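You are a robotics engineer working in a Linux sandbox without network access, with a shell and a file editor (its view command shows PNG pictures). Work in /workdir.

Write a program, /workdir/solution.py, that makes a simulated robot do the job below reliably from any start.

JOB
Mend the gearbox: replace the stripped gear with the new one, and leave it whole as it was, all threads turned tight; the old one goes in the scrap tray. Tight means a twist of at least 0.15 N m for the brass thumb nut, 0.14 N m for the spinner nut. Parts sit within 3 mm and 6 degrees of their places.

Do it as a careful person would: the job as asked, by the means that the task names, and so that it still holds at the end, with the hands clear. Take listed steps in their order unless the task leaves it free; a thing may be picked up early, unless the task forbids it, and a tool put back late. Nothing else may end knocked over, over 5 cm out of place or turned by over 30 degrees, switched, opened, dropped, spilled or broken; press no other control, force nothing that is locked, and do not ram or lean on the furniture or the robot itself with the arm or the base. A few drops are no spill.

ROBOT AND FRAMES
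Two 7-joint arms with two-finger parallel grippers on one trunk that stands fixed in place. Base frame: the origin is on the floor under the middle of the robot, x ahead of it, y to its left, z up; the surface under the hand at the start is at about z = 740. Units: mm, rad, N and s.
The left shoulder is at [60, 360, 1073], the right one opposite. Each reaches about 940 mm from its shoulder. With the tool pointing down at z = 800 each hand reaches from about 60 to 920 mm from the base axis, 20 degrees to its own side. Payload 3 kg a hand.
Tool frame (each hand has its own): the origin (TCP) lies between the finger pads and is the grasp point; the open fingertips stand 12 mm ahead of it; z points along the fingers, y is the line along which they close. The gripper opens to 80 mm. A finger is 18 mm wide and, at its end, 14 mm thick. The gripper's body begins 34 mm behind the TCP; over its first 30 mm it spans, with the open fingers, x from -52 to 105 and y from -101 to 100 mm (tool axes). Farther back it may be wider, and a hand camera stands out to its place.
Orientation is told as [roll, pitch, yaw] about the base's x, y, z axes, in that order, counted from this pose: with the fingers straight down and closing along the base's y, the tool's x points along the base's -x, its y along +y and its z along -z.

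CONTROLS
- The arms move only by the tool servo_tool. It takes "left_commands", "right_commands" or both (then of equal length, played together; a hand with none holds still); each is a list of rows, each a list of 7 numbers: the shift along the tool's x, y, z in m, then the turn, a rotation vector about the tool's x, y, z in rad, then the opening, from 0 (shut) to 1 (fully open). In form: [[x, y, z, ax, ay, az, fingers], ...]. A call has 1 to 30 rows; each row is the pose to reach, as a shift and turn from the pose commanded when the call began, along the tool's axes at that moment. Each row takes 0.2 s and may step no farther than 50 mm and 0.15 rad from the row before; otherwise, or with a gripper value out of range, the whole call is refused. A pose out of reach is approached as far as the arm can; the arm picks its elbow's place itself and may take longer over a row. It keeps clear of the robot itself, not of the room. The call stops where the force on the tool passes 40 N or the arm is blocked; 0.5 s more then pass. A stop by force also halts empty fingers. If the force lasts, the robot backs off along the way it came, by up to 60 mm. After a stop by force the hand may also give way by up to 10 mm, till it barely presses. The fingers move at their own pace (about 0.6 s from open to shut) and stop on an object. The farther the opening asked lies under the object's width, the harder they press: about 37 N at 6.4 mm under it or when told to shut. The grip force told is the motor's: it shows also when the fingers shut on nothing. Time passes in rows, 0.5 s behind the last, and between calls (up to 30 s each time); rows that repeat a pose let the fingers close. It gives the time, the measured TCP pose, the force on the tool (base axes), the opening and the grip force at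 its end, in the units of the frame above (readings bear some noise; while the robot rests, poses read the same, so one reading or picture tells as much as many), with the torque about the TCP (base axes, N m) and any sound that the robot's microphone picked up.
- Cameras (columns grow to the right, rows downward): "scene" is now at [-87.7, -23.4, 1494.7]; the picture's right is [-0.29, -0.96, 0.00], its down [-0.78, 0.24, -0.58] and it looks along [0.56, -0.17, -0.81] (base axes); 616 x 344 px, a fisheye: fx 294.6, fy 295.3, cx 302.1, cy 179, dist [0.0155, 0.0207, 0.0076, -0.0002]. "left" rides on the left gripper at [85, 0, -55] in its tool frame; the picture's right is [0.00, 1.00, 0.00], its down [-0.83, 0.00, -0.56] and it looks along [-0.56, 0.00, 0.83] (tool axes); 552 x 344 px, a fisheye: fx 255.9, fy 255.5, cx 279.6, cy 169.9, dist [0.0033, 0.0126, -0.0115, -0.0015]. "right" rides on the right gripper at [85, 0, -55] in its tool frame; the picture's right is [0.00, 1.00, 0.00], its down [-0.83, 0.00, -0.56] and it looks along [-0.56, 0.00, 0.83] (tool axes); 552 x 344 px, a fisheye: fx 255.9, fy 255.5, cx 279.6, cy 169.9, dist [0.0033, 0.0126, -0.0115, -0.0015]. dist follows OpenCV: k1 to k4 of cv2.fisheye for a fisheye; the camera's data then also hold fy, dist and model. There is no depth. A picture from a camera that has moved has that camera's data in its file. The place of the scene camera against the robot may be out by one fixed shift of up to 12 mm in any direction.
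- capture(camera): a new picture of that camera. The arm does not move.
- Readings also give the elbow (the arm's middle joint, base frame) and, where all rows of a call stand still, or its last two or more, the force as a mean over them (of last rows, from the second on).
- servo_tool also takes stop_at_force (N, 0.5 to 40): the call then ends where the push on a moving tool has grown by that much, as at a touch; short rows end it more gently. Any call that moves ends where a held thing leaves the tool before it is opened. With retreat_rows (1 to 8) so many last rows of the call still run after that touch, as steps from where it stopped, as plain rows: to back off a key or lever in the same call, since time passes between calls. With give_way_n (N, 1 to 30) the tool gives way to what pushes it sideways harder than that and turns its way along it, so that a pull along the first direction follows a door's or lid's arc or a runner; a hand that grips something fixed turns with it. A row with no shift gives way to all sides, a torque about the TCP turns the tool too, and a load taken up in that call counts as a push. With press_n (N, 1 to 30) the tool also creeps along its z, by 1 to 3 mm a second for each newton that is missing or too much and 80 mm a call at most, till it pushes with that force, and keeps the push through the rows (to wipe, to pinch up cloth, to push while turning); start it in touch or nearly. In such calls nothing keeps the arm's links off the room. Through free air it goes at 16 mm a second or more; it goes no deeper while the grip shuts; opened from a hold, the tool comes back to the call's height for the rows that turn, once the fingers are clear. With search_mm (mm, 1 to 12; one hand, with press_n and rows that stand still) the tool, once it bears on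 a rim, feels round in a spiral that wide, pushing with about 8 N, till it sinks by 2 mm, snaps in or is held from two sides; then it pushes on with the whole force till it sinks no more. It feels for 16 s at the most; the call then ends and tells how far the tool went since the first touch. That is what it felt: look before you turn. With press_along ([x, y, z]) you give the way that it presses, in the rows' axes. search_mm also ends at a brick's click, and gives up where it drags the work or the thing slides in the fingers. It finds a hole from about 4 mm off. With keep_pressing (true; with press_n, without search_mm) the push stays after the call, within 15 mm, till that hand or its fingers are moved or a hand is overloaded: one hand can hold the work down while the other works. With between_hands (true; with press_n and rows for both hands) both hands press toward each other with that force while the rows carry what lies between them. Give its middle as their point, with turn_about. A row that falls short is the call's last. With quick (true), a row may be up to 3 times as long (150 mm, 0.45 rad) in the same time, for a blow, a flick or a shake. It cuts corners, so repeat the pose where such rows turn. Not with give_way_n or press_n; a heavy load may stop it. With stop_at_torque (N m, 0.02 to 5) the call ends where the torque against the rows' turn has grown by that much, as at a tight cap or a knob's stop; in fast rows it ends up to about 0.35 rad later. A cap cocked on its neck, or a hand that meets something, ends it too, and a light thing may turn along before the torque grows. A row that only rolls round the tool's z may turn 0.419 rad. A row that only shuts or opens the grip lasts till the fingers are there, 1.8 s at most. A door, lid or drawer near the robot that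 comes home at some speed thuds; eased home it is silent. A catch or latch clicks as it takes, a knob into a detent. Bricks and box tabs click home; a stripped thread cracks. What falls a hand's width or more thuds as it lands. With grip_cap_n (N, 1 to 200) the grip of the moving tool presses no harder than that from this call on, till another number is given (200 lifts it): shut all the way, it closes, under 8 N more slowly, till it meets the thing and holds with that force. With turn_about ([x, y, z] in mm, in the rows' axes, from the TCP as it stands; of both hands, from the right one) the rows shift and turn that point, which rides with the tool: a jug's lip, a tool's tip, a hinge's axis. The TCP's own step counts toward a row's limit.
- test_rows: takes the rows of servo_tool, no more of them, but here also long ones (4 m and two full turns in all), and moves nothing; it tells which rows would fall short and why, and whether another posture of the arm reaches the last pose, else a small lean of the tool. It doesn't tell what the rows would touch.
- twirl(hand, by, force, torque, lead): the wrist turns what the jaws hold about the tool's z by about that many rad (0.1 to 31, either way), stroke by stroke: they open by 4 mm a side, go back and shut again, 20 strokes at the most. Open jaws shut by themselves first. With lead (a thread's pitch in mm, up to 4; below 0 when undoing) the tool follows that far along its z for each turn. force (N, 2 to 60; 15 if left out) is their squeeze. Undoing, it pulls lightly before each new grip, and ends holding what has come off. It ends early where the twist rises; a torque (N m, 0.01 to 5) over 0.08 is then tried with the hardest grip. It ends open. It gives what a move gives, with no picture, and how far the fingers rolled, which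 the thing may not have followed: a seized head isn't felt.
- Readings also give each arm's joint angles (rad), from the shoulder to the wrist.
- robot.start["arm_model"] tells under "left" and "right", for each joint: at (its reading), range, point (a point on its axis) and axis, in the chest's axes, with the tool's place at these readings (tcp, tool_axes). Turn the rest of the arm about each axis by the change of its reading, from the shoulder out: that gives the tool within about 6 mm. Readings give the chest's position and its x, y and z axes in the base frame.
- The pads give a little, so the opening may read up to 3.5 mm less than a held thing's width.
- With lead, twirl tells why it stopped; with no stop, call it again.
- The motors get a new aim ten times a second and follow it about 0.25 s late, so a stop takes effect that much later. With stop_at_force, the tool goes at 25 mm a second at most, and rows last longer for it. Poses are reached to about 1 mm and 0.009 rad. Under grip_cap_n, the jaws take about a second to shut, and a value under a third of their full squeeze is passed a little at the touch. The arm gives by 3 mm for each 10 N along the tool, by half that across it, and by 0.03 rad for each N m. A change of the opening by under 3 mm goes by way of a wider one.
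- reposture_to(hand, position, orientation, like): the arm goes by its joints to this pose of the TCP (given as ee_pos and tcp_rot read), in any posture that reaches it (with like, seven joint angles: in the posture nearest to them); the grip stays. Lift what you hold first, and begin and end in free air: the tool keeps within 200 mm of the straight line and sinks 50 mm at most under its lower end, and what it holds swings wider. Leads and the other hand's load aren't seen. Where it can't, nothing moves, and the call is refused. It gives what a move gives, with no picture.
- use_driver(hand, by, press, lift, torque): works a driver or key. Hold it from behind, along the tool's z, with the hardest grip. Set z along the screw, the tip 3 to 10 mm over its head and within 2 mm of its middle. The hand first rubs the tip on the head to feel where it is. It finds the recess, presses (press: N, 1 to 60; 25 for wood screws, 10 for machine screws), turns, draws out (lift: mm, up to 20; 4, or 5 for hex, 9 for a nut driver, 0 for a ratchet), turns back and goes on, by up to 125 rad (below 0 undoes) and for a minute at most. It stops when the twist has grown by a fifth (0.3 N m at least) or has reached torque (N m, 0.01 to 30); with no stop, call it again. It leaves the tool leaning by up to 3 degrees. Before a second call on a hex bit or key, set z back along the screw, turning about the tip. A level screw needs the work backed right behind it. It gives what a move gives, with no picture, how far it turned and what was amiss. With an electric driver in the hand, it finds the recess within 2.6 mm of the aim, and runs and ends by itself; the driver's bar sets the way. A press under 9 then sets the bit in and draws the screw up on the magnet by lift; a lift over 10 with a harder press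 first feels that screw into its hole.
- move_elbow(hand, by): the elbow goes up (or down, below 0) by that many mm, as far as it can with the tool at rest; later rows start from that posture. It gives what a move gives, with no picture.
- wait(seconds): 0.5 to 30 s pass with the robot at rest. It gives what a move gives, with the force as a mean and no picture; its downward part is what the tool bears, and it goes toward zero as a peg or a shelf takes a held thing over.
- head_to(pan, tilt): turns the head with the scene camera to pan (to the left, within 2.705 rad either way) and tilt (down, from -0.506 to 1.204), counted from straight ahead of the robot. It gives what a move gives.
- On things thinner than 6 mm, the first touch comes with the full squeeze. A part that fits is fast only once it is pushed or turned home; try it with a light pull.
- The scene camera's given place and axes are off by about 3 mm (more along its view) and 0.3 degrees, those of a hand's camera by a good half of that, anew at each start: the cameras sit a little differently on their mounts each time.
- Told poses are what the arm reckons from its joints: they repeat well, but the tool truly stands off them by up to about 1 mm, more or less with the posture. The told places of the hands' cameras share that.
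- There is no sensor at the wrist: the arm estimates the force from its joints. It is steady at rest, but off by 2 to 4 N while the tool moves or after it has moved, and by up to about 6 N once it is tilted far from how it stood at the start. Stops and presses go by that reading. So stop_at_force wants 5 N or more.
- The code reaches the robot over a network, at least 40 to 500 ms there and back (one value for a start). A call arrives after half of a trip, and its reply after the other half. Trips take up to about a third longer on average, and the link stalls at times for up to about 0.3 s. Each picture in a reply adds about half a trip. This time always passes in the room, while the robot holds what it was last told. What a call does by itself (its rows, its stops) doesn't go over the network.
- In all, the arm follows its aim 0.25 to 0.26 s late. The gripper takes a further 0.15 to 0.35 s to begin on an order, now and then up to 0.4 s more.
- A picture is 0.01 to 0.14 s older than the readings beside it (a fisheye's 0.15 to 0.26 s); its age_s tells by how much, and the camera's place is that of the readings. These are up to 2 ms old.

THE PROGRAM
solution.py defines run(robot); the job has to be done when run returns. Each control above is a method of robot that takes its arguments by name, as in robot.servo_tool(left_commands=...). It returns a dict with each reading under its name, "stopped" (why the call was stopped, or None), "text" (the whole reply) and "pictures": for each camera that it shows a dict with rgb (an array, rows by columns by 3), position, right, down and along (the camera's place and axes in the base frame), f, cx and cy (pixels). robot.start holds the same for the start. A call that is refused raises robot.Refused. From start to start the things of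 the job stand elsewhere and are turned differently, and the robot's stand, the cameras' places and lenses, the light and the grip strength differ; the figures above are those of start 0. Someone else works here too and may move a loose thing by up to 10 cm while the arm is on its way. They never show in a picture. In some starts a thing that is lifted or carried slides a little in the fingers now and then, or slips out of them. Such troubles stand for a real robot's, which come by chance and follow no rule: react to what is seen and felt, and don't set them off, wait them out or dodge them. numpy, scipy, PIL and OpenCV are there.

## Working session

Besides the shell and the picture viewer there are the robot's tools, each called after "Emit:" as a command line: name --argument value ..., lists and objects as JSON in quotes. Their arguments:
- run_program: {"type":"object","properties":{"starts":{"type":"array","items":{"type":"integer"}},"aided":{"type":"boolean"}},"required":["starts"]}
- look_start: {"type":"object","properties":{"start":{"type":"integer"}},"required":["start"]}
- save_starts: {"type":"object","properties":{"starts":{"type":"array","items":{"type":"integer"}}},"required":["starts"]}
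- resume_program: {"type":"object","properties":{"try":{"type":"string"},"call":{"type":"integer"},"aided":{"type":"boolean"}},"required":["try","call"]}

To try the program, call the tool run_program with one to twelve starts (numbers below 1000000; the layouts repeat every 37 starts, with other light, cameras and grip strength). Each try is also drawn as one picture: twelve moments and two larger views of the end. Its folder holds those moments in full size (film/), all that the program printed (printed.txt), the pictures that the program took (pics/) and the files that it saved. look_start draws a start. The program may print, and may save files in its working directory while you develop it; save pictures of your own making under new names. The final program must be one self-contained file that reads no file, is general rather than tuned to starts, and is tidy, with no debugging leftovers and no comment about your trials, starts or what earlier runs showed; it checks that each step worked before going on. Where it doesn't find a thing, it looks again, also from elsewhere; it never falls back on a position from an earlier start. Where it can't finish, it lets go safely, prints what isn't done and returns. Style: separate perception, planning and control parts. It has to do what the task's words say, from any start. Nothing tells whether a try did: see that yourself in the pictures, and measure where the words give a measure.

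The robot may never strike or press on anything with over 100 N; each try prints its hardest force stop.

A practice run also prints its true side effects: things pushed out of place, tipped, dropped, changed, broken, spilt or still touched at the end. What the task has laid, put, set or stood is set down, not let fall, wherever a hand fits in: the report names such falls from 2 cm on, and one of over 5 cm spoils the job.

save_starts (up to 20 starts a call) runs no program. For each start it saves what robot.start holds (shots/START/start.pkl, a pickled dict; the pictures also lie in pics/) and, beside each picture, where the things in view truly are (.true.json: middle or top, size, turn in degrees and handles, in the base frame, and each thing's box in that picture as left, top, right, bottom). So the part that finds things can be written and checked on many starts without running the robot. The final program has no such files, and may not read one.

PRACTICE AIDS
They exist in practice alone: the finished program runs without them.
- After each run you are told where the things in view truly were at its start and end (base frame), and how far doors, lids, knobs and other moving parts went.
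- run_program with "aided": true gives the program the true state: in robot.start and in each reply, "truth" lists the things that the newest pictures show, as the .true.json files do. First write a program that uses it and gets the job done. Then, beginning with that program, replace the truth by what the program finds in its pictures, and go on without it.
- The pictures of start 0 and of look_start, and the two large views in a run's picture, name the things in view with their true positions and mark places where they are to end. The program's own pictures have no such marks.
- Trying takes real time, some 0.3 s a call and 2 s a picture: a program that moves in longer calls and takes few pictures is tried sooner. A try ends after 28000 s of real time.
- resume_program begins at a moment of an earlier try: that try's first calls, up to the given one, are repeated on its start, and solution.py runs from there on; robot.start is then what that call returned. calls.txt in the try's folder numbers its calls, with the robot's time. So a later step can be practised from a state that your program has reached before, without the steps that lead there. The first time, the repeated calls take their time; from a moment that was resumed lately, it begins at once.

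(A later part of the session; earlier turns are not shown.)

```bash
cd /workdir; cut -c1-230 runs/013_start0/log.txt | head -190
```

```text
    1.2 #1 move<mend<<module> r [ 519.7 -220.3 1099.9] [0.002, -0.002, 0.0] F [0.9, 0.9, -0.3] Tz -0.04 w 79.9 g0 j3 0.1 j7 0.3  
    1.2 #2 capture right snap<mend<<module><_run_code
    2.7 #3 move<mend<<module> l [ 519.7  200.1 1099.5] [0.002, -0.002, 0.0] F [0.1, 0.8, -0.1] Tz 0.21 w 79.9 g0 j3 0.2 j7 0.3  
    2.7 #4 capture left snap<mend<<module><_run_code
    4.7 #5 move<mend<<module> l [639.3  99.7 950.8] [0.0, 0.002, 0.0] F [1.5, 2.6, -0.5] Tz 0.02 w 79.9 g0 j3 0.2 j7 0.5  
    4.7 #6 capture left snap<mend<<module><_run_code
    7.5 #7 move<mend<<module> l [709.9 170.1 960.7] [0.004, 0.0, -1.202] F [0.3, 2.3, 0.2] Tz 0.12 w 79.9 g0 j3 0.3 j7 -0.8  
    7.5 #8 capture left snap<mend<<module><_run_code
   11.4 #9 move<mend<<module> l [710.1  59.4 959.6] [0.0, 0.002, 1.007] F [-0.8, 1.2, 0.4] Tz 0.15 w 79.9 g0 j3 0.0 j7 1.4  
   11.4 #10 capture left snap<mend<<module><_run_code
   13.8 #11 move<travel<unscrew l [725.2  99.9 930.2] [0.002, 0.003, -0.003] F [-1.4, 1.6, 1.0] Tz 0.31 w 42.8 g0 j3 0.2 j7 0.4  
   14.6 #12 move<travel<unscrew l [724.9  99.8 933.1] [0.002, 0.003, 0.002] F [-0.9, 2.0, 1.6] Tz 0.2 w 42.8 g0 j3 0.2 j7 0.4  
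   14.6 #13 capture left snap<unscrew<mend<<module>
   17.9 #14 move<unscrew<mend l [750.5 100.1 932.8] [-0.001, -0.004, -1.793] F [0.9, 0.3, 0.0] Tz 0.06 w 42.8 g0 j3 0.4 j7 -1.3  
   19.3 #15 move<unscrew<mend l [750.1  99.8 878.4] [-0.002, -0.003, -1.787] F [-1.0, 1.6, -0.6] Tz 0.08 w 42.8 g0 j3 0.4 j7 -1.2  
   20.6 #16 set_opening<centre<unscrew l [750.  100.  878.2] [-0.002, -0.003, -1.789] F [-1.3, 2.1, -0.9] Tz 0.07 w 25.5 g36 j3 0.4 j7 -1.2  {propelle [  0.    0.  -19.2] y-90 t0} {spinner  [0.  0.  1.8] y-90 t0} 
   23.8 #17 regrip<centre<unscrew l [749.8  99.5 878. ] [-0.004, 0.003, 2.922] F [0.2, 1.0, -0.6] Tz 0.18 w 25.5 g37 j3 0.7 j7 -2.7  {propelle [  0.2   0.5 -19. ] y-90 t0} {spinner  [0.2 0.5 2. ] y-90 t0} 
   24.6 #18 move<centre<unscrew l [749.8  99.5 878. ] [-0.004, 0.003, 2.92] F [0.0, 1.7, 0.5] Tz 0.04 w 25.5 g37 j3 0.7 j7 -2.7  {propelle [  0.2   0.5 -19. ] y-90 t0} {spinner  [0.2 0.5 2. ] y-90 t0} 
   27.6 #19 unscrew<mend<<module> l [749.9  99.6 878.4] [0.0, 0.0, 1.142] F [1.6, 0.3, -5.9] Tz 0.21 w 25.5 g37 j3 -0.1 j7 1.5  {propelle [  0.1   0.4 -19.4] y-90 t0} {spinner  [0.1 0.4 2.6] y168 t0} 
   27.6 rise 0.39999999999997726
   32.6 #20 regrip<unscrew<mend l [749.9  99.5 878.3] [0.002, 0.002, 2.922] F [0.7, 1.6, -0.4] Tz 0.15 w 26.2 g37 j3 0.7 j7 -2.7  {propelle [  0.1   0.5 -19.3] y-90 t0} {spinner  [0.1 0.5 2.7] y168 t0} 
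   35.6 #21 unscrew<mend<<module> l [749.9  99.5 878.8] [0.0, -0.002, 1.142] F [0.2, 1.3, -5.6] Tz 0.16 w 26.2 g37 j3 -0.1 j7 1.5  {propelle [  0.1   0.5 -19.8] y-90 t0} {spinner  [0.1 0.5 3.2] y66 t0} 
   35.6 rise 0.5
   40.4 #22 regrip<unscrew<mend l [749.8  99.6 878.8] [0.0, 0.002, 2.923] F [-0.6, 1.8, 1.6] Tz 0.08 w 25.5 g37 j3 0.6 j7 -2.7  {propelle [  0.2   0.4 -19.8] y-90 t0} {spinner  [0.2 0.4 3.2] y66 t0} 
   43.4 #23 unscrew<mend<<module> l [750.2  99.6 879.5] [0.0, 0.0, 1.141] F [0.2, 0.9, -5.1] Tz 0.07 w 25.5 g37 j3 -0.1 j7 1.5  {propelle [ -0.2   0.4 -20.5] y-90 t0} {spinner  [-0.2  0.4  3.5] y-37 t0} 
   43.4 rise 0.7000000000000455
   48.4 #24 regrip<unscrew<mend l [749.8  99.4 879.9] [0.0, 0.0, 2.92] F [1.3, 1.2, 0.3] Tz 0.14 w 25.8 g37 j3 0.6 j7 -2.7  {propelle [  0.2   0.6 -20.9] y-90 t0} {spinner  [0.2 0.6 3.1] y-37 t0} 
   51.4 #25 unscrew<mend<<module> l [749.9  99.9 880.5] [-0.002, 0.002, 1.143] F [1.1, 0.7, -6.8] Tz 0.06 w 25.8 g37 j3 -0.1 j7 1.5  {propelle [  0.1   0.1 -21.5] y-90 t0} {spinner  [0.1 0.1 2.5] y-139 t0} 
   51.4 rise 0.6000000000000227
   56.7 #26 regrip<unscrew<mend l [749.7  99.6 880.1] [0.003, 0.0, 2.929] F [-0.8, 0.7, -0.3] Tz 0.17 w 26.2 g37 j3 0.6 j7 -2.7  {propelle [  0.3   0.4 -21.1] y-90 t0} {spinner  [0.3 0.4 2.9] y-139 t0} 
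   59.7 #27 unscrew<mend<<module> l [749.8  99.7 880.6] [0.0, 0.0, 1.145] F [-0.7, 1.2, -2.2] Tz 0.17 w 25.8 g36 j3 -0.1 j7 1.5  {propelle [  0.2   0.3 -21.6] y-90 t0} {spinner  [0.2 0.3 3.4] y119 t0} 
   59.7 rise 0.5
   64.1 #28 regrip<unscrew<mend l [749.9  99.6 880.7] [0.004, 0.0, 2.92] F [-1.6, 1.4, 0.4] Tz 0.32 w 25.8 g37 j3 0.6 j7 -2.7  {propelle [  0.1   0.4 -21.7] y-90 t0} {spinner  [0.1 0.4 3.3] y119 t0} 
   67.1 #29 unscrew<mend<<module> l [749.9  99.2 881.1] [0.002, -0.002, 1.143] F [0.6, 1.9, -4.2] Tz 0.05 w 25.8 g37 j3 -0.1 j7 1.5  {propelle [  0.1   0.8 -22.1] y-90 t0} {spinner  [0.1 0.8 3.9] y18 t0} 
   67.1 rise 0.39999999999997726
   72.1 #30 regrip<unscrew<mend l [749.9  99.3 881. ] [-0.003, 0.003, 2.927] F [0.4, 2.0, -1.0] Tz 0.17 w 26.2 g37 j3 0.6 j7 -2.7  {propelle [  0.1   0.7 -22. ] y-90 t0} {spinner  [0.1 0.7 4. ] y18 t0} 
   75.1 #31 unscrew<mend<<module> l [750.   99.4 881.5] [-0.002, 0.0, 1.143] F [1.1, 1.8, -1.4] Tz 0.26 w 26.2 g37 j3 -0.1 j7 1.4  {propelle [  0.    0.6 -22.5] y-90 t0} {spinner  [0.  0.6 4.5] y-84 t0} 
   75.1 rise 0.5
   80.2 #32 regrip<unscrew<mend l [749.9  99.6 881.8] [-0.004, -0.003, 2.929] F [-0.3, 2.0, -1.3] Tz 0.12 w 25.8 g37 j3 0.6 j7 -2.7  {propelle [  0.1   0.4 -22.8] y-90 t0} {spinner  [0.1 0.4 4.2] y-85 t0} 
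   83.2 #33 unscrew<mend<<module> l [749.7  99.5 882.3] [0.0, 0.003, 1.142] F [3.3, 0.7, -4.5] Tz 0.15 w 25.5 g37 j3 -0.2 j7 1.4  {propelle [  0.3   0.5 -23.3] y-90 t0} {spinner  [0.3 0.5 3.7] y172 t0} 
   83.2 rise 0.5
   87.8 #34 regrip<unscrew<mend l [750.1  99.6 882.1] [-0.002, 0.002, 2.922] F [-0.1, 1.8, 0.4] Tz 0.18 w 26.2 g37 j3 0.6 j7 -2.7  {propelle [ -0.1   0.4 -23.1] y-90 t0} {spinner  [-0.1  0.4  3.9] y172 t0} 
   90.8 #35 unscrew<mend<<module> l [750.   99.8 885.8] [-0.003, 0.002, 1.141] F [-0.3, 2.9, 0.6] Tz 0.3 w 26.2 g37 j3 -0.2 j7 1.4  {propelle [  0.    0.2 -26.8] y-90 t0} {spinner  [0.  0.2 4.2] y70 t0} 
   90.8 rise 3.699999999999932
   90.8 axis [749.89  99.54] strokes 9
   91.9 #36 move<unscrew<mend l [750.1  99.6 900.3] [-0.003, 0.002, 1.141] F [-0.2, 1.5, 0.1] Tz 0.2 w 26.2 g37 j3 -0.2 j7 1.4  {propelle [ -0.1   0.4 -41.3] y-90 t0} {spinner  [-0.1  0.4  3.7] y70 t0} 
   93.1 #37 move<unscrew<mend l [750.2  99.6 900.3] [-0.002, -0.002, 0.015] F [-0.3, 1.5, -0.6] Tz 0.23 w 26.2 g37 j3 0.0 j7 0.4  {propelle [ -0.2   0.4 -41.3] y-90 t0} {spinner  [0.8 0.4 3.7] y5 t0} 
   93.1 #38 capture left snap<unscrew<mend<<module>
   94.0 #39 move<travel<put l [749.8 100.1 914.5] [-0.002, 0.0, 0.005] F [0.5, 2.5, 0.3] Tz 0.16 w 26.2 g37 j3 0.0 j7 0.4  {spinner  [ 0.2 -0.1  4.5] y5 t0} 
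   97.0 #40 move<travel<put l [640. 365. 915.] [0.002, 0.0, 0.003] F [-1.9, 2.8, 0.2] Tz 0.16 w 26.2 g37 j3 -0.1 j7 -0.0  {spinner  [0. 0. 4.] y5 t0} 
   99.3 #41 move<travel<put l [639.6 365.4 775.9] [0.0, 0.0, 0.003] F [-0.8, 1.9, 1.2] Tz 0.15 w 26.2 g37 j3 -0.0 j7 -0.0  {spinner  [0.4 0.6 4.1] y5 t0} 
   99.3 #42 capture left snap<put<mend<<module>
  101.8 #43 feel_down<put<mend l [639.2 365.4 760.9] [0.0, 0.0, 0.003] F [-1.0, 2.7, 0.1] Tz 0.09 w 26.2 g37 j3 -0.0 j7 -0.0  {spinner  [-0.2  0.6  4.1] y5 t0} {'stopped': 'stopped in row 7 (left hand): the force on the tool chang
  102.5 #44 move<feel_down<put l [639.2 365.4 760.9] [0.0, 0.0, 0.003] F [-2.9, 2.1, 3.1] Tz 0.04 w 26.2 g37 j3 -0.0 j7 -0.0  {spinner  [-0.2  0.6  4.1] y5 t0} 
  103.4 #45 move<aim_at_rest<feel_down l [639.2 365.4 760.9] [0.0, 0.0, 0.003] F [-0.4, 1.6, -1.0] Tz 0.11 w 26.2 g37 j3 -0.0 j7 -0.0  {spinner  [-0.2  0.6  4.1] y5 t0} 
  103.4 touch True -2.1000000000000227
  104.9 #46 set_opening<put<mend l [639.2 365.3 760.9] [0.0, 0.0, 0.003] F [0.4, 2.2, -0.3] Tz 0.11 w 39.1 g0 j3 -0.0 j7 -0.0  
  106.1 #47 move<put<mend l [639.2 365.1 816.1] [0.002, 0.0, 0.003] F [0.3, 1.2, -0.7] Tz 0.15 w 39.1 g0 j3 -0.0 j7 -0.0  
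  107.5 #48 move<travel<lift_off l [639.4 365.6 904.5] [0.002, 0.0, 0.003] F [-0.4, 2.6, -1.4] Tz 0.16 w 39.1 g0 j3 -0.0 j7 -0.0  
  110.5 #49 move<travel<lift_off l [749.2 100.1 904.9] [-0.005, 0.004, -1.574] F [0.1, 1.1, 1.2] Tz 0.27 w 32.0 g0 j3 0.3 j7 -1.1  
  111.9 #50 move<lift_off<mend l [750.2 100.  867.2] [-0.004, 0.002, -1.569] F [0.2, 1.3, 0.8] Tz 0.06 w 32.0 g0 j3 0.3 j7 -1.1  
  113.1 #51 set_opening<lift_off<mend l [750.   99.7 867.2] [-0.004, 0.002, -1.569] F [0.4, 1.8, 1.1] Tz 0.07 w 17.0 g36 j3 0.3 j7 -1.1  {gear gua [  0.    0.3 -41.2] y-90 t0} {propelle [ 0.   0.3 -8.2] y-90 t0} {stripped [  0.   
  113.1 #52 capture left snap<lift_off<mend<<module>
  115.2 #53 move<lift_off<mend l [749.6 100.1 905. ] [-0.004, 0.002, -1.569] F [-1.0, 3.9, 0.5] Tz 0.21 w 17.0 g37 j3 0.3 j7 -1.1  {propelle [ 0.4 -0.1 -8. ] y-90 t0} 
  115.2 #54 capture left snap<lift_off<mend<<module>
  117.4 #55 move<travel<put l [689.3 364.3 905.4] [-0.002, 0.002, -1.571] F [0.0, 2.1, 0.8] Tz 0.1 w 17.0 g37 j3 0.2 j7 -1.5  {propelle [-0.3  0.7 -8.4] y-90 t0} 
  119.0 #56 move<travel<put l [690.1 365.4 774.8] [-0.002, 0.002, -1.569] F [-0.5, 2.2, 0.9] Tz 0.03 w 17.0 g37 j3 0.2 j7 -1.4  {propelle [-0.1  0.6 -7.8] y-90 t0} 
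  119.0 #57 capture left snap<put<mend<<module>
  121.3 #58 feel_down<put<mend l [690.3 365.4 762.3] [-0.004, 0.002, -1.569] F [-0.9, 1.1, 1.4] Tz 0.17 w 17.0 g37 j3 0.2 j7 -1.4  {propelle [-0.3  0.6 -8.3] y-90 t0} {'stopped': 'stopped in row 7 (left hand): the force on the too
  122.1 #59 move<feel_down<put l [690.  365.4 762.3] [-0.002, 0.002, -1.569] F [-0.3, 1.6, 6.0] Tz 0.25 w 17.0 g37 j3 0.2 j7 -1.4  {propelle [ 0.   0.6 -8.3] y-90 t0} 
  122.9 #60 move<aim_at_rest<feel_down l [689.9 365.5 762.3] [-0.004, 0.002, -1.569] F [-1.4, 1.9, 2.8] Tz 0.26 w 17.0 g37 j3 0.2 j7 -1.4  {propelle [ 0.1  0.5 -8.3] y-90 t0} 
  122.9 touch True 0.2999999999999545
  124.4 #61 set_opening<put<mend l [690.  365.5 762.4] [-0.004, 0.002, -1.569] F [-1.1, 1.6, 2.0] Tz 0.27 w 29.9 g0 j3 0.2 j7 -1.4  
  125.6 #62 move<put<mend l [689.7 365.4 817. ] [-0.004, 0.002, -1.569] F [-1.5, 1.2, -1.2] Tz 0.1 w 29.9 g0 j3 0.2 j7 -1.4  
  127.2 #63 move<travel<unscrew l [689.6 364.9 929.3] [-0.004, 0.002, -1.569] F [-0.4, 2.0, -0.6] Tz 0.07 w 29.9 g0 j3 0.3 j7 -1.5  
  130.2 #64 move<travel<unscrew l [724.9 156.1 929.3] [0.002, 0.0, 0.002] F [0.5, 3.2, -0.2] Tz 0.14 w 39.1 g0 j3 0.1 j7 0.3  
  131.2 #65 move<travel<unscrew l [725.  155.4 899.5] [0.0, 0.002, -0.002] F [-0.8, 1.5, 0.6] Tz 0.19 w 39.1 g0 j3 0.1 j7 0.3  
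  131.2 #66 capture left snap<unscrew<mend<<module>
  134.7 #67 move<unscrew<mend l [750.1 155.5 899.3] [-0.003, 0.0, -1.716] F [1.3, 2.5, 0.2] Tz 0.09 w 39.1 g0 j3 0.4 j7 -1.3  
  136.1 #68 move<unscrew<mend l [749.6 155.7 845.4] [-0.001, 0.0, -1.714] F [-0.4, 2.6, -0.5] Tz 0.22 w 39.1 g0 j3 0.3 j7 -1.3  
  137.2 #69 set_opening<centre<unscrew l [749.9 155.7 845.1] [-0.001, 0.0, -1.714] F [2.6, 1.1, 0.5] Tz 0.16 w 21.8 g36 j3 0.3 j7 -1.3  {nut [ 0.1  0.3 -8.1] y-90 t0} 
  140.5 #70 regrip<centre<unscrew l [749.7 155.4 844.3] [0.0, -0.002, 2.999] F [-1.9, -0.9, 2.1] Tz 0.11 w 21.8 g37 j3 0.6 j7 -2.7  {nut [ 0.3  0.6 -7.3] y-90 t0} 
  141.3 #71 move<centre<unscrew l [749.7 155.4 844.3] [-0.002, -0.002, 2.999] F [-2.3, -1.1, 2.1] Tz 0.15 w 21.8 g38 j3 0.6 j7 -2.7  {nut [ 0.3  0.6 -7.3] y-90 t0} 
  144.3 #72 unscrew<mend<<module> l [749.8 155.5 844.6] [0.0, -0.004, 1.218] F [1.6, -0.3, -3.6] Tz 0.19 w 21.8 g37 j3 -0.2 j7 1.4  {nut [ 0.2  0.5 -6.6] y169 t0} 
  144.3 rise 0.3000000000000682
  149.3 #73 regrip<unscrew<mend l [749.4 155.6 845.1] [0.005, 0.002, 3.0] F [-1.0, -0.7, 0.8] Tz 0.21 w 22.1 g37 j3 0.6 j7 -2.7  {nut [ 0.6  0.4 -7.1] y169 t0} 
  152.3 #74 unscrew<mend<<module> l [750.  156.1 845.3] [-0.003, -0.002, 1.218] F [6.9, -2.3, -5.8] Tz 0.19 w 22.1 g37 j3 -0.2 j7 1.4  {nut [ 0.  -0.1 -7.3] y66 t0} 
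  152.3 rise 0.1999999999999318
  157.7 #75 regrip<unscrew<mend l [749.4 155.4 844.7] [-0.002, -0.004, 2.993] F [0.8, 1.4, 0.8] Tz 0.2 w 21.8 g37 j3 0.6 j7 -2.7  {nut [ 0.6  0.6 -6.7] y66 t0} 
  160.7 #76 unscrew<mend<<module> l [750.1 155.9 845. ] [-0.004, 0.002, 1.224] F [7.3, -2.0, -3.7] Tz 0.17 w 21.8 g37 j3 -0.2 j7 1.4  {nut [-0.1  0.1 -6. ] y-35 t0} 
  160.7 rise 0.2999999999999545
  165.8 #77 regrip<unscrew<mend l [749.4 155.5 845.7] [0.004, 0.003, 2.995] F [-1.5, 1.0, 1.8] Tz 0.02 w 22.1 g37 j3 0.6 j7 -2.7  {nut [ 0.6  0.5 -6.7] y-35 t0} 
  168.8 #78 unscrew<mend<<module> l [749.9 155.9 846.2] [-0.003, 0.002, 1.22] F [2.8, -1.9, -3.0] Tz 0.06 w 22.1 g37 j3 -0.2 j7 1.4  {nut [ 0.1  0.1 -7.2] y-136 t0} 
  168.8 rise 0.5
  173.8 #79 regrip<unscrew<mend l [749.4 155.6 846.2] [-0.003, 0.0, 2.993] F [-0.5, 0.5, -0.7] Tz 0.29 w 21.8 g37 j3 0.6 j7 -2.7  {nut [ 0.6  0.4 -7.2] y-136 t0} 
  176.8 #80 unscrew<mend<<module> l [750.  155.8 846.6] [0.0, 0.002, 1.222] F [1.9, -1.3, -4.5] Tz 0.2 w 21.8 g37 j3 -0.2 j7 1.4  {nut [ 0.   0.2 -6.6] y121 t0} 
  176.8 rise 0.39999999999997726
  181.6 #81 regrip<unscrew<mend l [749.1 155.5 846.5] [0.005, 0.002, 3.0] F [1.1, 0.2, -0.2] Tz 0.3 w 21.8 g37 j3 0.6 j7 -2.7  {nut [ 0.9  0.5 -6.5] y121 t0} 
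  184.6 #82 unscrew<mend<<module> l [749.9 155.8 846.6] [-0.001, 0.002, 1.222] F [6.4, -1.3, -7.4] Tz 0.17 w 21.8 g37 j3 -0.2 j7 1.4  {nut [ 0.1  0.2 -6.6] y22 t0} 
  184.6 rise 0.10000000000002274
  190.1 #83 regrip<unscrew<mend l [749.4 155.5 847. ] [0.002, -0.002, 2.991] F [-1.6, -1.7, 0.2] Tz 0.07 w 22.1 g37 j3 0.6 j7 -2.7  {nut [ 0.6  0.5 -7. ] y22 t0} 
  193.1 #84 unscrew<mend<<module> l [749.9 155.9 847.2] [-0.002, 0.002, 1.218] F [5.5, -0.8, -5.7] Tz 0.14 w 22.1 g37 j3 -0.2 j7 1.4  {nut [ 0.1  0.1 -6.2] y-79 t0} 
  193.1 rise 0.20000000000004547
  198.4 #85 regrip<unscrew<mend l [749.7 155.4 847.1] [0.003, 0.002, 2.997] F [-1.8, -0.1, 1.8] Tz 0.13 w 21.8 g37 j3 0.6 j7 -2.7  {nut [ 0.3  0.6 -6.1] y-80 t0} 
  201.4 #86 unscrew<mend<<module> l [749.9 155.3 847.3] [0.0, 0.002, 1.218] F [2.8, -2.7, -5.5] Tz 0.24 w 21.8 g37 j3 -0.2 j7 1.4  {nut [ 0.1  0.7 -5.3] y176 t0} 
  201.4 rise 0.1999999999999318
  206.2 #87 regrip<unscrew<mend l [749.6 155.4 847.1] [0.005, 0.0, 2.997] F [0.2, -0.3, 0.0] Tz 0.08 w 22.1 g37 j3 0.6 j7 -2.7  {nut [ 0.4  0.6 -5.1] y177 t0} 
  209.2 #88 unscrew<mend<<module> l [750.2 156.5 850.1] [0.0, 0.0, 1.216] F [0.3, 2.1, -0.3] Tz 0.09 w 22.1 g37 j3 -0.2 j7 1.4  {nut [-0.2  0.5 -5.1] y75 t0} 
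  209.2 rise 3.0
  209.2 axis [749.68 155.62] strokes 9
  210.2 #89 move<unscrew<mend l [750.  156.3 864.8] [0.0, 0.0, 1.215] F [-0.9, 2.4, -0.2] Tz 0.01 w 22.1 g37 j3 -0.2 j7 1.4  {nut [ 0.  -0.3 -5.8] y75 t0} 
  211.5 #90 move<unscrew<mend l [750.  156.1 865.2] [0.0, 0.0, 0.01] F [0.2, 2.1, -1.0] Tz 0.16 w 22.1 g37 j3 -0.0 j7 0.3  {nut [ 0.   0.9 -5.2] y6 t0} 
  211.5 #91 capture left snap<unscrew<mend<<module>
  212.7 #92 move<travel<put l [749.9 156.1 904.7] [0.002, 0.0, -0.002] F [0.4, 1.9, 0.6] Tz 0.25 w 22.1 g37 j3 0.0 j7 0.3  {nut [ 0.1 -0.1 -5.7] y5 t0} 
  215.7 #93 move<travel<put l [639.6 424.6 904.6] [0.0, -0.002, -1.562] F [1.0, 1.8, 0.0] Tz 0.16 w 22.1 g37 j3 0.2 j7 -1.6  {nut [-0.6  1.4 -5.6] y-84 t0} 
  217.4 #94 move<travel<put l [639.3 425.7 775.4] [0.0, -0.002, -1.569] F [-0.3, 3.2, 0.5] Tz 0.12 w 22.1 g37 j3 0.1 j7 -1.6  {nut [-0.3  1.3 -5.4] y-85 t0} 
  217.4 #95 capture left snap<put<mend<<module>
  219.9 #96 feel_down<put<mend l [640.  425.9 761.5] [0.0, -0.002, -1.569] F [0.1, 0.7, 0.3] Tz 0.08 w 22.1 g36 j3 0.1 j7 -1.6  {nut [ 0.   1.1 -5.5] y-85 t0} {'stopped': 'stopped in row 7 (left hand): the force on the tool change
  220.7 #97 move<feel_down<put l [640.  425.9 761.4] [0.0, -0.002, -1.569] F [-1.8, 0.6, 5.3] Tz 0.13 w 22.1 g37 j3 0.1 j7 -1.6  {nut [ 0.   1.1 -5.4] y-85 t0} 
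  221.5 #98 move<aim_at_rest<feel_down l [640.  425.9 761.5] [0.0, -0.002, -1.569] F [-0.4, 0.8, 1.0] Tz 0.14 w 22.1 g37 j3 0.1 j7 -1.6  {nut [ 0.   1.1 -5.5] y-85 t0} 
  221.5 touch True -2.5
  222.5 #99 set_opening<put<mend l [640.  425.9 761.4] [0.0, -0.002, -1.569] F [-0.2, 1.2, 1.2] Tz 0.16 w 35.0 g0 j3 0.1 j7 -1.6  
  223.7 #100 move<put<mend l [639.6 425.7 815.5] [-0.002, -0.002, -1.569] F [-0.4, 2.5, -1.4] Tz 0.07 w 35.0 g0 j3 0.2 j7 -1.6  
  225.3 #101 move<travel<unscrew l [639.4 426.1 929.4] [-0.002, -0.002, -1.569] F [-1.0, 2.8, -0.5] Tz 0.15 w 35.0 g0 j3 0.2 j7 -1.6  
  228.3 #102 move<travel<unscrew l [725.4  45.  929.8] [0.002, 0.005, 0.003] F [-0.2, 2.0, 1.2] Tz 0.07 w 39.1 g0 j3 0.1 j7 0.5  
  229.3 #103 move<travel<unscrew l [725.2  44.  899.1] [-0.002, 0.002, -0.002] F [-0.5, 4.0, -0.8] Tz 0.13 w 39.1 g0 j3 0.1 j7 0.5  
  229.3 #104 capture left snap<unscrew<mend<<module>
  232.8 #105 move<unscrew<mend l [749.7  44.2 899.3] [-0.004, 0.003, -1.86] F [-0.7, 1.4, -1.0] Tz 0.08 w 39.1 g0 j3 0.4 j7 -1.3  
  234.2 #106 move<unscrew<mend l [749.7  43.7 844.2] [-0.002, 0.002, -1.857] F [0.7, 0.4, -0.6] Tz 0.14 w 39.1 g0 j3 0.4 j7 -1.3  
  235.6 #107 set_opening<centre<unscrew l [750.   43.7 845.2] [-0.002, 0.002, -1.857] F [1.7, 0.7, 1.2] Tz 0.08 w 21.8 g36 j3 0.4 j7 -1.3  {nut [ 0.   0.3 -8.2] y-90 t0} 
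  238.8 #108 regrip<centre<unscrew l [749.9  43.6 845. ] [0.0, -0.004, 2.85] F [-0.7, 0.2, 1.4] Tz 0.14 w 21.8 g38 j3 0.6 j7 -2.8  {nut [ 0.1  0.4 -8. ] y-90 t0} 
  239.6 #109 move<centre<unscrew l [749.9  43.6 845. ] [0.0, -0.004, 2.85] F [-1.3, 0.6, 0.7] Tz 0.15 w 21.8 g37 j3 0.6 j7 -2.8  {nut [ 0.1  0.4 -8. ] y-90 t0} 
  242.7 #110 unscrew<mend<<module> l [750.   43.6 845.3] [0.0, 0.002, 1.077] F [1.5, -2.8, -3.7] Tz 0.08 w 21.8 g37 j3 -0.2 j7 1.4  {nut [ 0.   0.4 -7.3] y168 t0} 
  242.7 rise 0.2999999999999545
  248.1 #111 regrip<unscrew<mend l [749.8  43.6 845.2] [-0.003, 0.002, 2.85] F [-2.9, -1.3, 0.8] Tz 0.06 w 21.8 g37 j3 0.6 j7 -2.7  {nut [ 0.2  0.4 -7.2] y168 t0} 
  251.1 #112 unscrew<mend<<module> l [750.   43.7 845.5] [0.0, 0.003, 1.077] F [1.2, -2.3, -4.3] Tz 0.21 w 21.8 g37 j3 -0.1 j7 1.4  {nut [ 0.   0.3 -7.5] y67 t0} 
  251.1 rise 0.2999999999999545
  256.8 #113 regrip<unscrew<mend l [749.4  43.6 845.4] [0.0, 0.0, 2.852] F [-0.3, 0.7, -0.5] Tz 0.04 w 21.8 g37 j3 0.6 j7 -2.8  {nut [ 0.6  0.4 -7.4] y67 t0} 
  259.8 #114 unscrew<mend<<module> l [749.9  44.  845.7] [0.0, 0.004, 1.077] F [0.5, 0.5, -6.4] Tz 0.14 w 21.8 g38 j3 -0.2 j7 1.4  {nut [ 0.1  0.  -6.7] y-36 t0} 
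  259.8 rise 0.3000000000000682
  265.2 #115 regrip<unscrew<mend l [749.4  43.6 846.1] [-0.002, 0.002, 2.856] F [-1.4, -0.9, 0.5] Tz 0.26 w 21.8 g37 j3 0.6 j7 -2.8  {nut [ 0.6  0.4 -7.1] y-36 t0} 
  268.2 #116 unscrew<mend<<module> l [749.9  44.  846.6] [-0.002, 0.002, 1.077] F [1.8, -1.4, -3.0] Tz 0.02 w 21.8 g37 j3 -0.2 j7 1.4  {nut [ 0.1  0.  -7.6] y-136 t0} 
  268.2 rise 0.5
  273.1 #117 regrip<unscrew<mend l [750.   43.4 845.9] [0.002, -0.002, 2.852] F [0.1, 1.0, 3.0] Tz 0.12 w 22.1 g37 j3 0.6 j7 -2.8  {nut [ 0.   0.6 -6.9] y-136 t0} 
  276.1 #118 unscrew<mend<<module> l [749.6  43.5 846.4] [0.0, 0.005, 1.079] F [-0.2, -0.6, -5.2] Tz 0.05 w 22.1 g37 j3 -0.2 j7 1.4  {nut [ 0.4  0.5 -6.4] y122 t0} 
  276.1 rise 0.5
  281.5 #119 regrip<unscrew<mend l [749.6  43.6 847.1] [0.002, 0.0, 2.85] F [-0.5, 1.7, -0.6] Tz 0.15 w 21.8 g37 j3 0.6 j7 -2.8  {nut [ 0.4  0.4 -7.1] y122 t0} 
  284.5 #120 unscrew<mend<<module> l [749.9  43.7 847.4] [0.0, 0.004, 1.078] F [0.6, -2.2, -4.0] Tz 0.13 w 21.8 g37 j3 -0.2 j7 1.4  {nut [ 0.1  0.3 -7.4] y19 t0} 
  284.5 rise 0.2999999999999545
  290.0 #121 regrip<unscrew<mend l [749.7  43.5 847.3] [-0.002, 0.0, 2.852] F [-0.6, -0.3, 1.4] Tz 0.13 w 21.8 g37 j3 0.6 j7 -2.8  {nut [ 0.3  0.5 -7.3] y20 t0} 
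  293.0 #122 unscrew<mend<<module> l [749.9  43.8 847.6] [0.0, 0.003, 1.077] F [1.8, -3.1, -4.8] Tz 0.2 w 21.8 g37 j3 -0.1 j7 1.4  {nut [ 0.1  0.2 -6.6] y-81 t0} 
  293.0 rise 0.3000000000000682
  298.4 #123 regrip<unscrew<mend l [749.6  43.7 847.8] [0.0, 0.001, 2.852] F [-0.3, 1.2, 1.7] Tz 0.18 w 22.1 g37 j3 0.6 j7 -2.8  {nut [ 0.4  0.3 -6.8] y-81 t0} 
  301.4 #124 unscrew<mend<<module> l [749.9  44.  848.4] [-0.002, 0.0, 1.077] F [1.3, -2.1, -4.3] Tz 0.22 w 22.1 g37 j3 -0.2 j7 1.4  {nut [ 0.1  0.  -6.4] y178 t0} 
  301.4 rise 0.6000000000000227
  306.4 #125 regrip<unscrew<mend l [749.7  43.5 847.8] [0.0, 0.002, 2.853] F [-1.0, 0.5, 1.9] Tz 0.12 w 21.8 g37 j3 0.6 j7 -2.8  {nut [ 0.3  0.5 -5.8] y178 t0} 
  309.6 #126 unscrew<mend<<module> l [750.2  44.6 850.9] [-0.002, 0.004, 1.073] F [-0.4, 2.9, 0.4] Tz 0.21 w 21.8 g37 j3 -0.2 j7 1.4  {nut [-0.2  0.4 -5.9] y76 t0} 
  309.6 rise 3.1000000000000227
  309.6 axis [749.78  43.67] strokes 9
  310.6 #127 move<unscrew<mend l [749.8  44.2 865.7] [-0.002, 0.004, 1.072] F [-0.7, 1.4, 0.3] Tz 0.19 w 21.8 g37 j3 -0.2 j7 1.4  {nut [ 0.2 -0.2 -5.7] y76 t0} 
  311.8 #128 move<unscrew<mend l [749.7  44.2 865.8] [0.002, 0.002, 0.011] F [0.8, 3.8, -0.7] Tz 0.14 w 21.8 g37 j3 0.0 j7 0.4  {nut [ 0.3  0.8 -5.8] y15 t0} 
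  311.8 #129 capture left snap<unscrew<mend<<module>
  312.9 #130 move<travel<put l [749.9  44.8 904.4] [0.002, 0.002, 0.004] F [-2.2, 2.5, -1.3] Tz 0.11 w 21.8 g37 j3 0.0 j7 0.4  {nut [ 0.1  0.2 -6.4] y15 t0} 
  316.3 #131 move<travel<put l [639.5 305.7 904.7] [0.0, 0.0, -1.564] F [-0.4, 2.8, -0.2] Tz 0.26 w 21.8 g37 j3 0.2 j7 -1.4  {nut [ 0.5  0.3 -5.7] y-75 t0} 
  317.9 #132 move<travel<put l [640.3 305.3 775.9] [0.002, 0.0, -1.572] F [0.7, 2.9, -0.6] Tz 0.11 w 21.8 g37 j3 0.2 j7 -1.3  {nut [-0.3  0.7 -5.9] y-76 t0} 
  317.9 #133 capture left snap<put<mend<<module>
  320.3 #134 feel_down<put<mend l [640.4 305.4 762. ] [0.0, 0.0, -1.572] F [-1.0, 2.0, 2.3] Tz 0.08 w 21.8 g36 j3 0.2 j7 -1.3  {nut [-0.4  0.6 -6. ] y-76 t0} {'stopped': 'stopped in row 7 (left hand): the force on the tool changed
  321.1 #135 move<feel_down<put l [639.9 305.5 762. ] [0.0, 0.0, -1.572] F [-2.9, 1.1, 5.7] Tz 0.09 w 21.8 g37 j3 0.2 j7 -1.3  {nut [ 0.1  0.5 -6. ] y-76 t0} 
  321.9 #136 move<aim_at_rest<feel_down l [639.8 305.4 762. ] [0.0, 0.0, -1.571] F [-0.9, 1.8, 0.8] Tz 0.1 w 21.8 g37 j3 0.2 j7 -1.3  {nut [ 0.2  0.6 -6. ] y-76 t0} 
  321.9 touch True -2.0
  323.1 #137 set_opening<put<mend l [639.7 305.4 762. ] [0.0, 0.0, -1.572] F [-1.2, 1.5, 0.0] Tz 0.08 w 34.7 g0 j3 0.2 j7 -1.3  
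  324.4 #138 move<put<mend l [639.4 305.6 817.6] [0.0, 0.0, -1.572] F [1.3, 0.1, -0.2] Tz 0.1 w 34.7 g0 j3 0.2 j7 -1.4  
  325.8 #139 move<travel<lift_off l [640.1 305.7 899.5] [0.0, 0.0, -1.572] F [-0.5, 2.4, 0.6] Tz 0.09 w 34.7 g0 j3 0.2 j7 -1.4  
  327.8 #140 move<travel<lift_off l [750.2  66.6 900.2] [-0.002, 0.002, -1.571] F [-0.9, -0.5, 0.9] Tz 0.11 w 49.6 g0 j3 0.3 j7 -1.1  
  329.6 #141 move<lift_off<mend l [750.5  66.3 835.9] [0.0, 0.0, -1.571] F [1.1, 2.8, 1.2] Tz 0.16 w 49.6 g0 j3 0.2 j7 -1.1  
  331.4 #142 set_opening<lift_off<mend l [750.2  66.1 835.4] [0.0, 0.0, -1.572] F [1.3, 1.1, 1.1] Tz 0.09 w 35.0 g37 j3 0.2 j7 -1.1  {gear gua [-0.2 33.9 -9.4] y-90 t1} {stripped [-0.2 33.9 -4.4] y-90 t0} 
  331.4 #143 capture left snap<lift_off<mend<<module>
  334.3 #144 move<lift_off<mend l [749.7  66.9 899.8] [-0.002, 0.0, -1.572] F [-0.4, 2.2, -0.3] Tz 0.08 w 35.0 g36 j3 0.3 j7 -1.1  {gear gua [ 0.3 34.1 -9.8] y-90 t1} 
  334.3 #145 capture left snap<lift_off<mend<<module>
  336.4 #146 move<travel<put l [744.3 331.4 899.8] [0.0, -0.002, -1.572] F [1.3, 4.2, -0.2] Tz 0.07 w 35.0 g36 j3 0.2 j7 -1.4  {gear gua [-0.3 33.6 -9.8] y-90 t1} 
  338.0 #147 move<travel<put l [744.2 332.1 780.2] [0.0, 0.0, -1.572] F [0.0, 3.4, -0.2] Tz 0.21 w 35.0 g37 j3 0.2 j7 -1.4  {gear gua [-0.2 33.9 -9.2] y-90 t1} 
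  338.0 #148 capture left snap<put<mend<<module>
  339.9 #149 feel_down<put<mend l [743.8 331.2 770.8] [0.0, 0.0, -1.572] F [-0.7, 4.4, 1.9] Tz 0.11 w 35.0 g37 j3 0.2 j7 -1.4  {gear gua [ 0.2 33.8 -9.8] y-90 t1} {'stopped': 'stopped in row 6 (left hand): the force on the tool ch
  340.7 #150 move<feel_down<put l [744.  331.3 770.7] [-0.002, 0.0, -1.571] F [-1.7, 3.7, 4.9] Tz 0.18 w 35.0 g36 j3 0.2 j7 -1.4  {gear gua [ 0.  33.7 -9.7] y-90 t1} 
  341.5 #151 move<aim_at_rest<feel_down l [743.9 331.3 770.7] [0.0, 0.0, -1.572] F [-0.7, 3.5, 1.4] Tz 0.15 w 35.0 g37 j3 0.2 j7 -1.4  {gear gua [ 0.1 33.7 -9.7] y-90 t1} 
  341.5 touch True 2.400000000000091
  343.0 #152 set_opening<put<mend l [743.9 331.3 770.7] [-0.002, 0.0, -1.572] F [-0.8, 2.8, -0.5] Tz 0.1 w 47.9 g0 j3 0.2 j7 -1.4  
  344.2 #153 move<put<mend l [744.  331.5 825.1] [0.0, 0.0, -1.572] F [0.3, 1.3, 0.5] Tz 0.04 w 47.9 g0 j3 0.2 j7 -1.4  
  345.6 #154 move<travel<lift_off l [743.6 332.  924.9] [0.0, 0.0, -1.571] F [2.0, 2.3, -1.1] Tz 0.17 w 47.9 g0 j3 0.2 j7 -1.4  
  348.6 #155 move<travel<lift_off l [749.6 100.5 925.1] [0.0, 0.002, 0.007] F [-0.9, 3.1, -1.0] Tz -0.01 w 29.9 g0 j3 0.0 j7 0.4  
```

```bash
cd /workdir; for s in 0 1 3 5; do echo == $s; grep -v '#' runs/013_start$s/log.txt | grep -v ' rise ' | sed -E 's/([0-9]\.[0-9]{2})[0-9]+/\1/g; s/ +/ /g' | awk '{ if ($2=="sink") {printf "%s ", $3} else {print substr($0,1,110)} }' | tr '\n' '|' | cut -c1-2300; echo; done
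```

```text
== 0
 90.8 axis [749.89 99.54] strokes 9| 103.4 touch True -2.10| 122.9 touch True 0.29| 209.2 axis [749.68 155.62] strokes 9| 221.5 touch True -2.5| 309.6 axis [749.78 43.67] strokes 9| 321.9 touch True -2.0| 341.5 touch True 2.40| 364.1 touch True 0.0| 390.6 slide gear 6.89| 393.8 slide gear -0.10| 414.3 slide guard -1.09| 441.2 contact 5.10| 445.6 start -0.30 pull 0.0|-0.20 -0.19 -0.29 -0.20 -0.19 -0.10 -0.09 0.80  519.7 twirl the twist at the wrist rose to the torque asked for {'name': 'brass thumb nut', 'centre': [750.0,| 543.8 contact 4.39| 548.2 start -0.60 pull 0.0|-0.29 -0.19 -0.20 -0.20 -0.20 0.10 -0.39 1.5  624.9 twirl the twist at the wrist rose to the torque asked for {'name': 'brass thumb nut', 'centre': [750.0,| 646.6 slide propeller -0.20| 673.6 contact 6.89| 678.2 start -0.5 pull 0.10|-0.39 -0.39 -0.29 -0.30 -0.39 -0.30 -0.39 1.10 0.90  765.2 twirl the twist at the wrist rose to the torque asked for {'name': 'spinner nut', 'centre': [750.0, 100|

== 1
 99.1 axis [749.78 249.99] strokes 9| 111.6 touch True 0.0| 133.2 touch True -0.20| 222.9 axis [749.71 306.18] strokes 9| 236.2 touch True 1.39| 324.3 axis [749.98 193.99] strokes 9| 337.6 touch True 0.39| 361.1 touch True 1.90| 384.8 touch True -0.5| 413.4 slide gear 0.0| 439.9 slide guard -1.0| 471.6 contact 5.39| 476.4 start -0.79 pull 0.0|-0.5 -0.79 -0.5 -0.60 -0.5 -0.5 -0.39 0.5 0.79  564.1 twirl the twist at the wrist rose to the torque asked for {'name': 'brass thumb nut', 'centre': [750.0,| 590.4 contact 3.60| 595.1 start -0.20 pull 0.0|-0.5 -0.39 -0.39 -0.59 -0.39 -0.5 -0.5 1.90 1.0  683.5 twirl the twist at the wrist rose to the torque asked for {'name': 'brass thumb nut', 'centre': [750.0,| 708.3 slide propeller -0.70| 737.6 contact 6.0| 742.4 start -0.70 pull 0.0|-0.70 -0.70 -0.60 -0.79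 -0.69 -0.70 -0.5 0.30 0.69  831.4 twirl the twist at the wrist rose to the torque asked for {'name': 'spinner nut', 'centre': [750.0, 250|

== 3
 92.2 axis [750.25 99.84] strokes 9| 103.4 touch True 0.60| 123.3 touch True -0.20| 208.9 axis [750.16 156.05] strokes 9| 221.1 touch True 1.20| 308.0 axis [750.21 43.76] strokes 9| 320.0 touch True 0.89| 339.2 touch True 1.80| 360.0 touch True 8.29| 386.7 slide gear -0.5| 409.7 slide guard -0.5| 436.3 contact 4.39| 440.9 start -0.60 pull 0.0|-0.70 -0.5 -0.60 -0.5 -0.30 -0.39 -0.70 0.60 0.60  525.1 twirl the twist at the wrist rose to the torque asked for {'name': 'brass thumb nut', 'centre': [750.0,| 549.8 contact 4.70| 554.2 start -0.70 pull 0.0|-0.5 -0.29 -0.79 -0.5 -0.39 -0.5 -0.39 1.80 1.30  638.5 twirl the twist at the wrist rose to the torque asked for {'name': 'brass thumb nut', 'centre': [750.0,| 658.6 slide propeller -0.39| 684.5 contact 5.5| 688.9 start -0.89 pull 0.0|-0.90 -0.69 -0.89 -0.89 -0.80 -0.70 -0.79 1.89 0.5  779.1 twirl the twist at the wrist rose to the torque asked for {'name': 'spinner nut', 'centre': [750.0, 100|

== 5
 93.5 axis [750.01 99.41] strokes 9| 104.8 touch True 2.60| 126.2 touch True -0.39| 212.8 axis [749.88 155.61] strokes 9| 225.5 touch True -0.5| 311.2 axis [749.88 43.7 ] strokes 9| 323.4 touch True 2.79| 343.1 touch True 2.5| 364.5 touch True -0.39| 391.1 slide gear -0.29| 418.5 slide guard 5.5| 423.7 slide guard 1.70| 426.9 slide guard 0.20| 453.0 contact 4.20| 457.6 start -0.40 pull 0.0|-0.39 -0.5 -0.5 -0.29 -0.39 -0.5 -0.5 0.70 0.69  545.3 twirl the twist at the wrist rose to the torque asked for {'name': 'brass thumb nut', 'centre': [750.0,| 573.5 contact 8.39| 578.0 start -0.39 pull 0.0|-0.5 -0.80 -0.10 -0.5 -0.39 -0.39 -0.5 1.70 1.20  664.6 twirl the twist at the wrist rose to the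 torque asked for {'name': 'brass thumb nut', 'centre': [750.0,| 690.7 slide propeller 0.70| 718.7 contact 7.0| 723.3 start -0.79 pull 0.0|-0.60 -0.70 -0.79 -0.40 -0.89 -0.60 -0.60 1.10 1.30  811.0 twirl the twist at the wrist rose to the torque asked for {'name': 'spinner nut', 'centre': [750.0, 100|
```

```bash
cd /workdir; grep -h "stopped" runs/013_start{0,1,3,5}/log.txt | sed -E "s/.*\{'stopped/\{'stopped/; s/row [0-9]+/row N/" | sort | uniq -c; grep -h -E "slip|slid|sound|heard" runs/013_start*/calls.txt | head; ls runs/013_start0; head -c 600 runs/013_start0/calls.txt
```

```text
      4 {'stopped': 'stopped in row N (left hand): the force on the tool changed by as much as was asked; the ', 'stopped in row 10 (left hand)': "the force on the tool changed by as much as was asked; the commanded pose now lies on the row's line, as far along as the tool got"}
      1 {'stopped': 'stopped in row N (left hand): the force on the tool changed by as much as was asked; the ', 'stopped in row 12 (left hand)': "the force on the tool changed by as much as was asked; the commanded pose now lies on the row's line, as far along as the tool got"}
      2 {'stopped': 'stopped in row N (left hand): the force on the tool changed by as much as was asked; the ', 'stopped in row 13 (left hand)': "the force on the tool changed by as much as was asked; the commanded pose now lies on the row's line, as far along as the tool got"}
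      1 {'stopped': 'stopped in row N (left hand): the force on the tool changed by as much as was asked; the ', 'stopped in row 14 (left hand)': "the force on the tool changed by as much as was asked; the commanded pose now lies on the row's line, as far along as the tool got"}
      1 {'stopped': 'stopped in row N (left hand): the force on the tool changed by as much as was asked; the ', 'stopped in row 29 (left hand)': "the force on the tool changed by as much as was asked; the commanded pose now lies on the row's line, as far along as the tool got"}
      1 {'stopped': 'stopped in row N (left hand): the force on the tool changed by as much as was asked; the c', 'stopped in row 3 (left hand)': "the force on the tool changed by as much as was asked; the commanded pose now lies on the row's line, as far along as the tool got"}
      1 {'stopped': 'stopped in row N (left hand): the force on the tool changed by as much as was asked; the c', 'stopped in row 4 (left hand)': "the force on the tool changed by as much as was asked; the commanded pose now lies on the row's line, as far along as the tool got"}
      2 {'stopped': 'stopped in row N (left hand): the force on the tool changed by as much as was asked; the c', 'stopped in row 5 (left hand)': "the force on the tool changed by as much as was asked; the commanded pose now lies on the row's line, as far along as the tool got"}
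      7 {'stopped': 'stopped in row N (left hand): the force on the tool changed by as much as was asked; the c', 'stopped in row 6 (left hand)': "the force on the tool changed by as much as was asked; the commanded pose now lies on the row's line, as far along as the tool got"}
     18 {'stopped': 'stopped in row N (left hand): the force on the tool changed by as much as was asked; the c', 'stopped in row 7 (left hand)': "the force on the tool changed by as much as was asked; the commanded pose now lies on the row's line, as far along as the tool got"}
      1 {'stopped': 'stopped in row N (left hand): the force on the tool changed by as much as was asked; the c', 'stopped in row 9 (left hand)': "the force on the tool changed by as much as was asked; the commanded pose now lies on the row's line, as far along as the tool got"}
      4 {'stopped': 'the twist at the wrist rose to the torque asked for', 'fingers rolled': 0.017, 'strokes': 2}
      6 {'stopped': 'the twist at the wrist rose to the torque asked for', 'fingers rolled': 0.035, 'strokes': 2}
      1 {'stopped': 'the twist at the wrist rose to the torque asked for', 'fingers rolled': 0.367, 'strokes': 2}
      1 {'stopped': 'the twist at the wrist rose to the torque asked for', 'strokes': 2}
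calls.txt
film
film.png
log.txt
meta.jsonl
pics
printed.txt
solution.py
1 1.2 s servo_tool
2 1.3 s capture
3 2.7 s servo_tool
4 2.8 s capture
5 4.7 s servo_tool
6 4.8 s capture
7 7.5 s servo_tool
8 7.6 s capture
9 11.4 s servo_tool
10 11.5 s capture
11 13.8 s servo_tool
12 14.6 s servo_tool
13 14.7 s capture
14 17.9 s servo_tool
15 19.3 s servo_tool
16 20.6 s servo_tool
17 23.8 s servo_tool
18 24.6 s servo_tool
19 27.6 s servo_tool
20 32.6 s servo_tool
21 35.6 s servo_tool
22 40.4 s servo_tool
23 43.4 s servo_tool
24 48.4 s servo_tool
25 51.4 s servo_tool
26 56.7 s servo_tool
27 59.7 s servo_tool
28 64.1 s servo_tool
29 67.1 s servo_tool
30 72.1 s servo_tool
31 75
```

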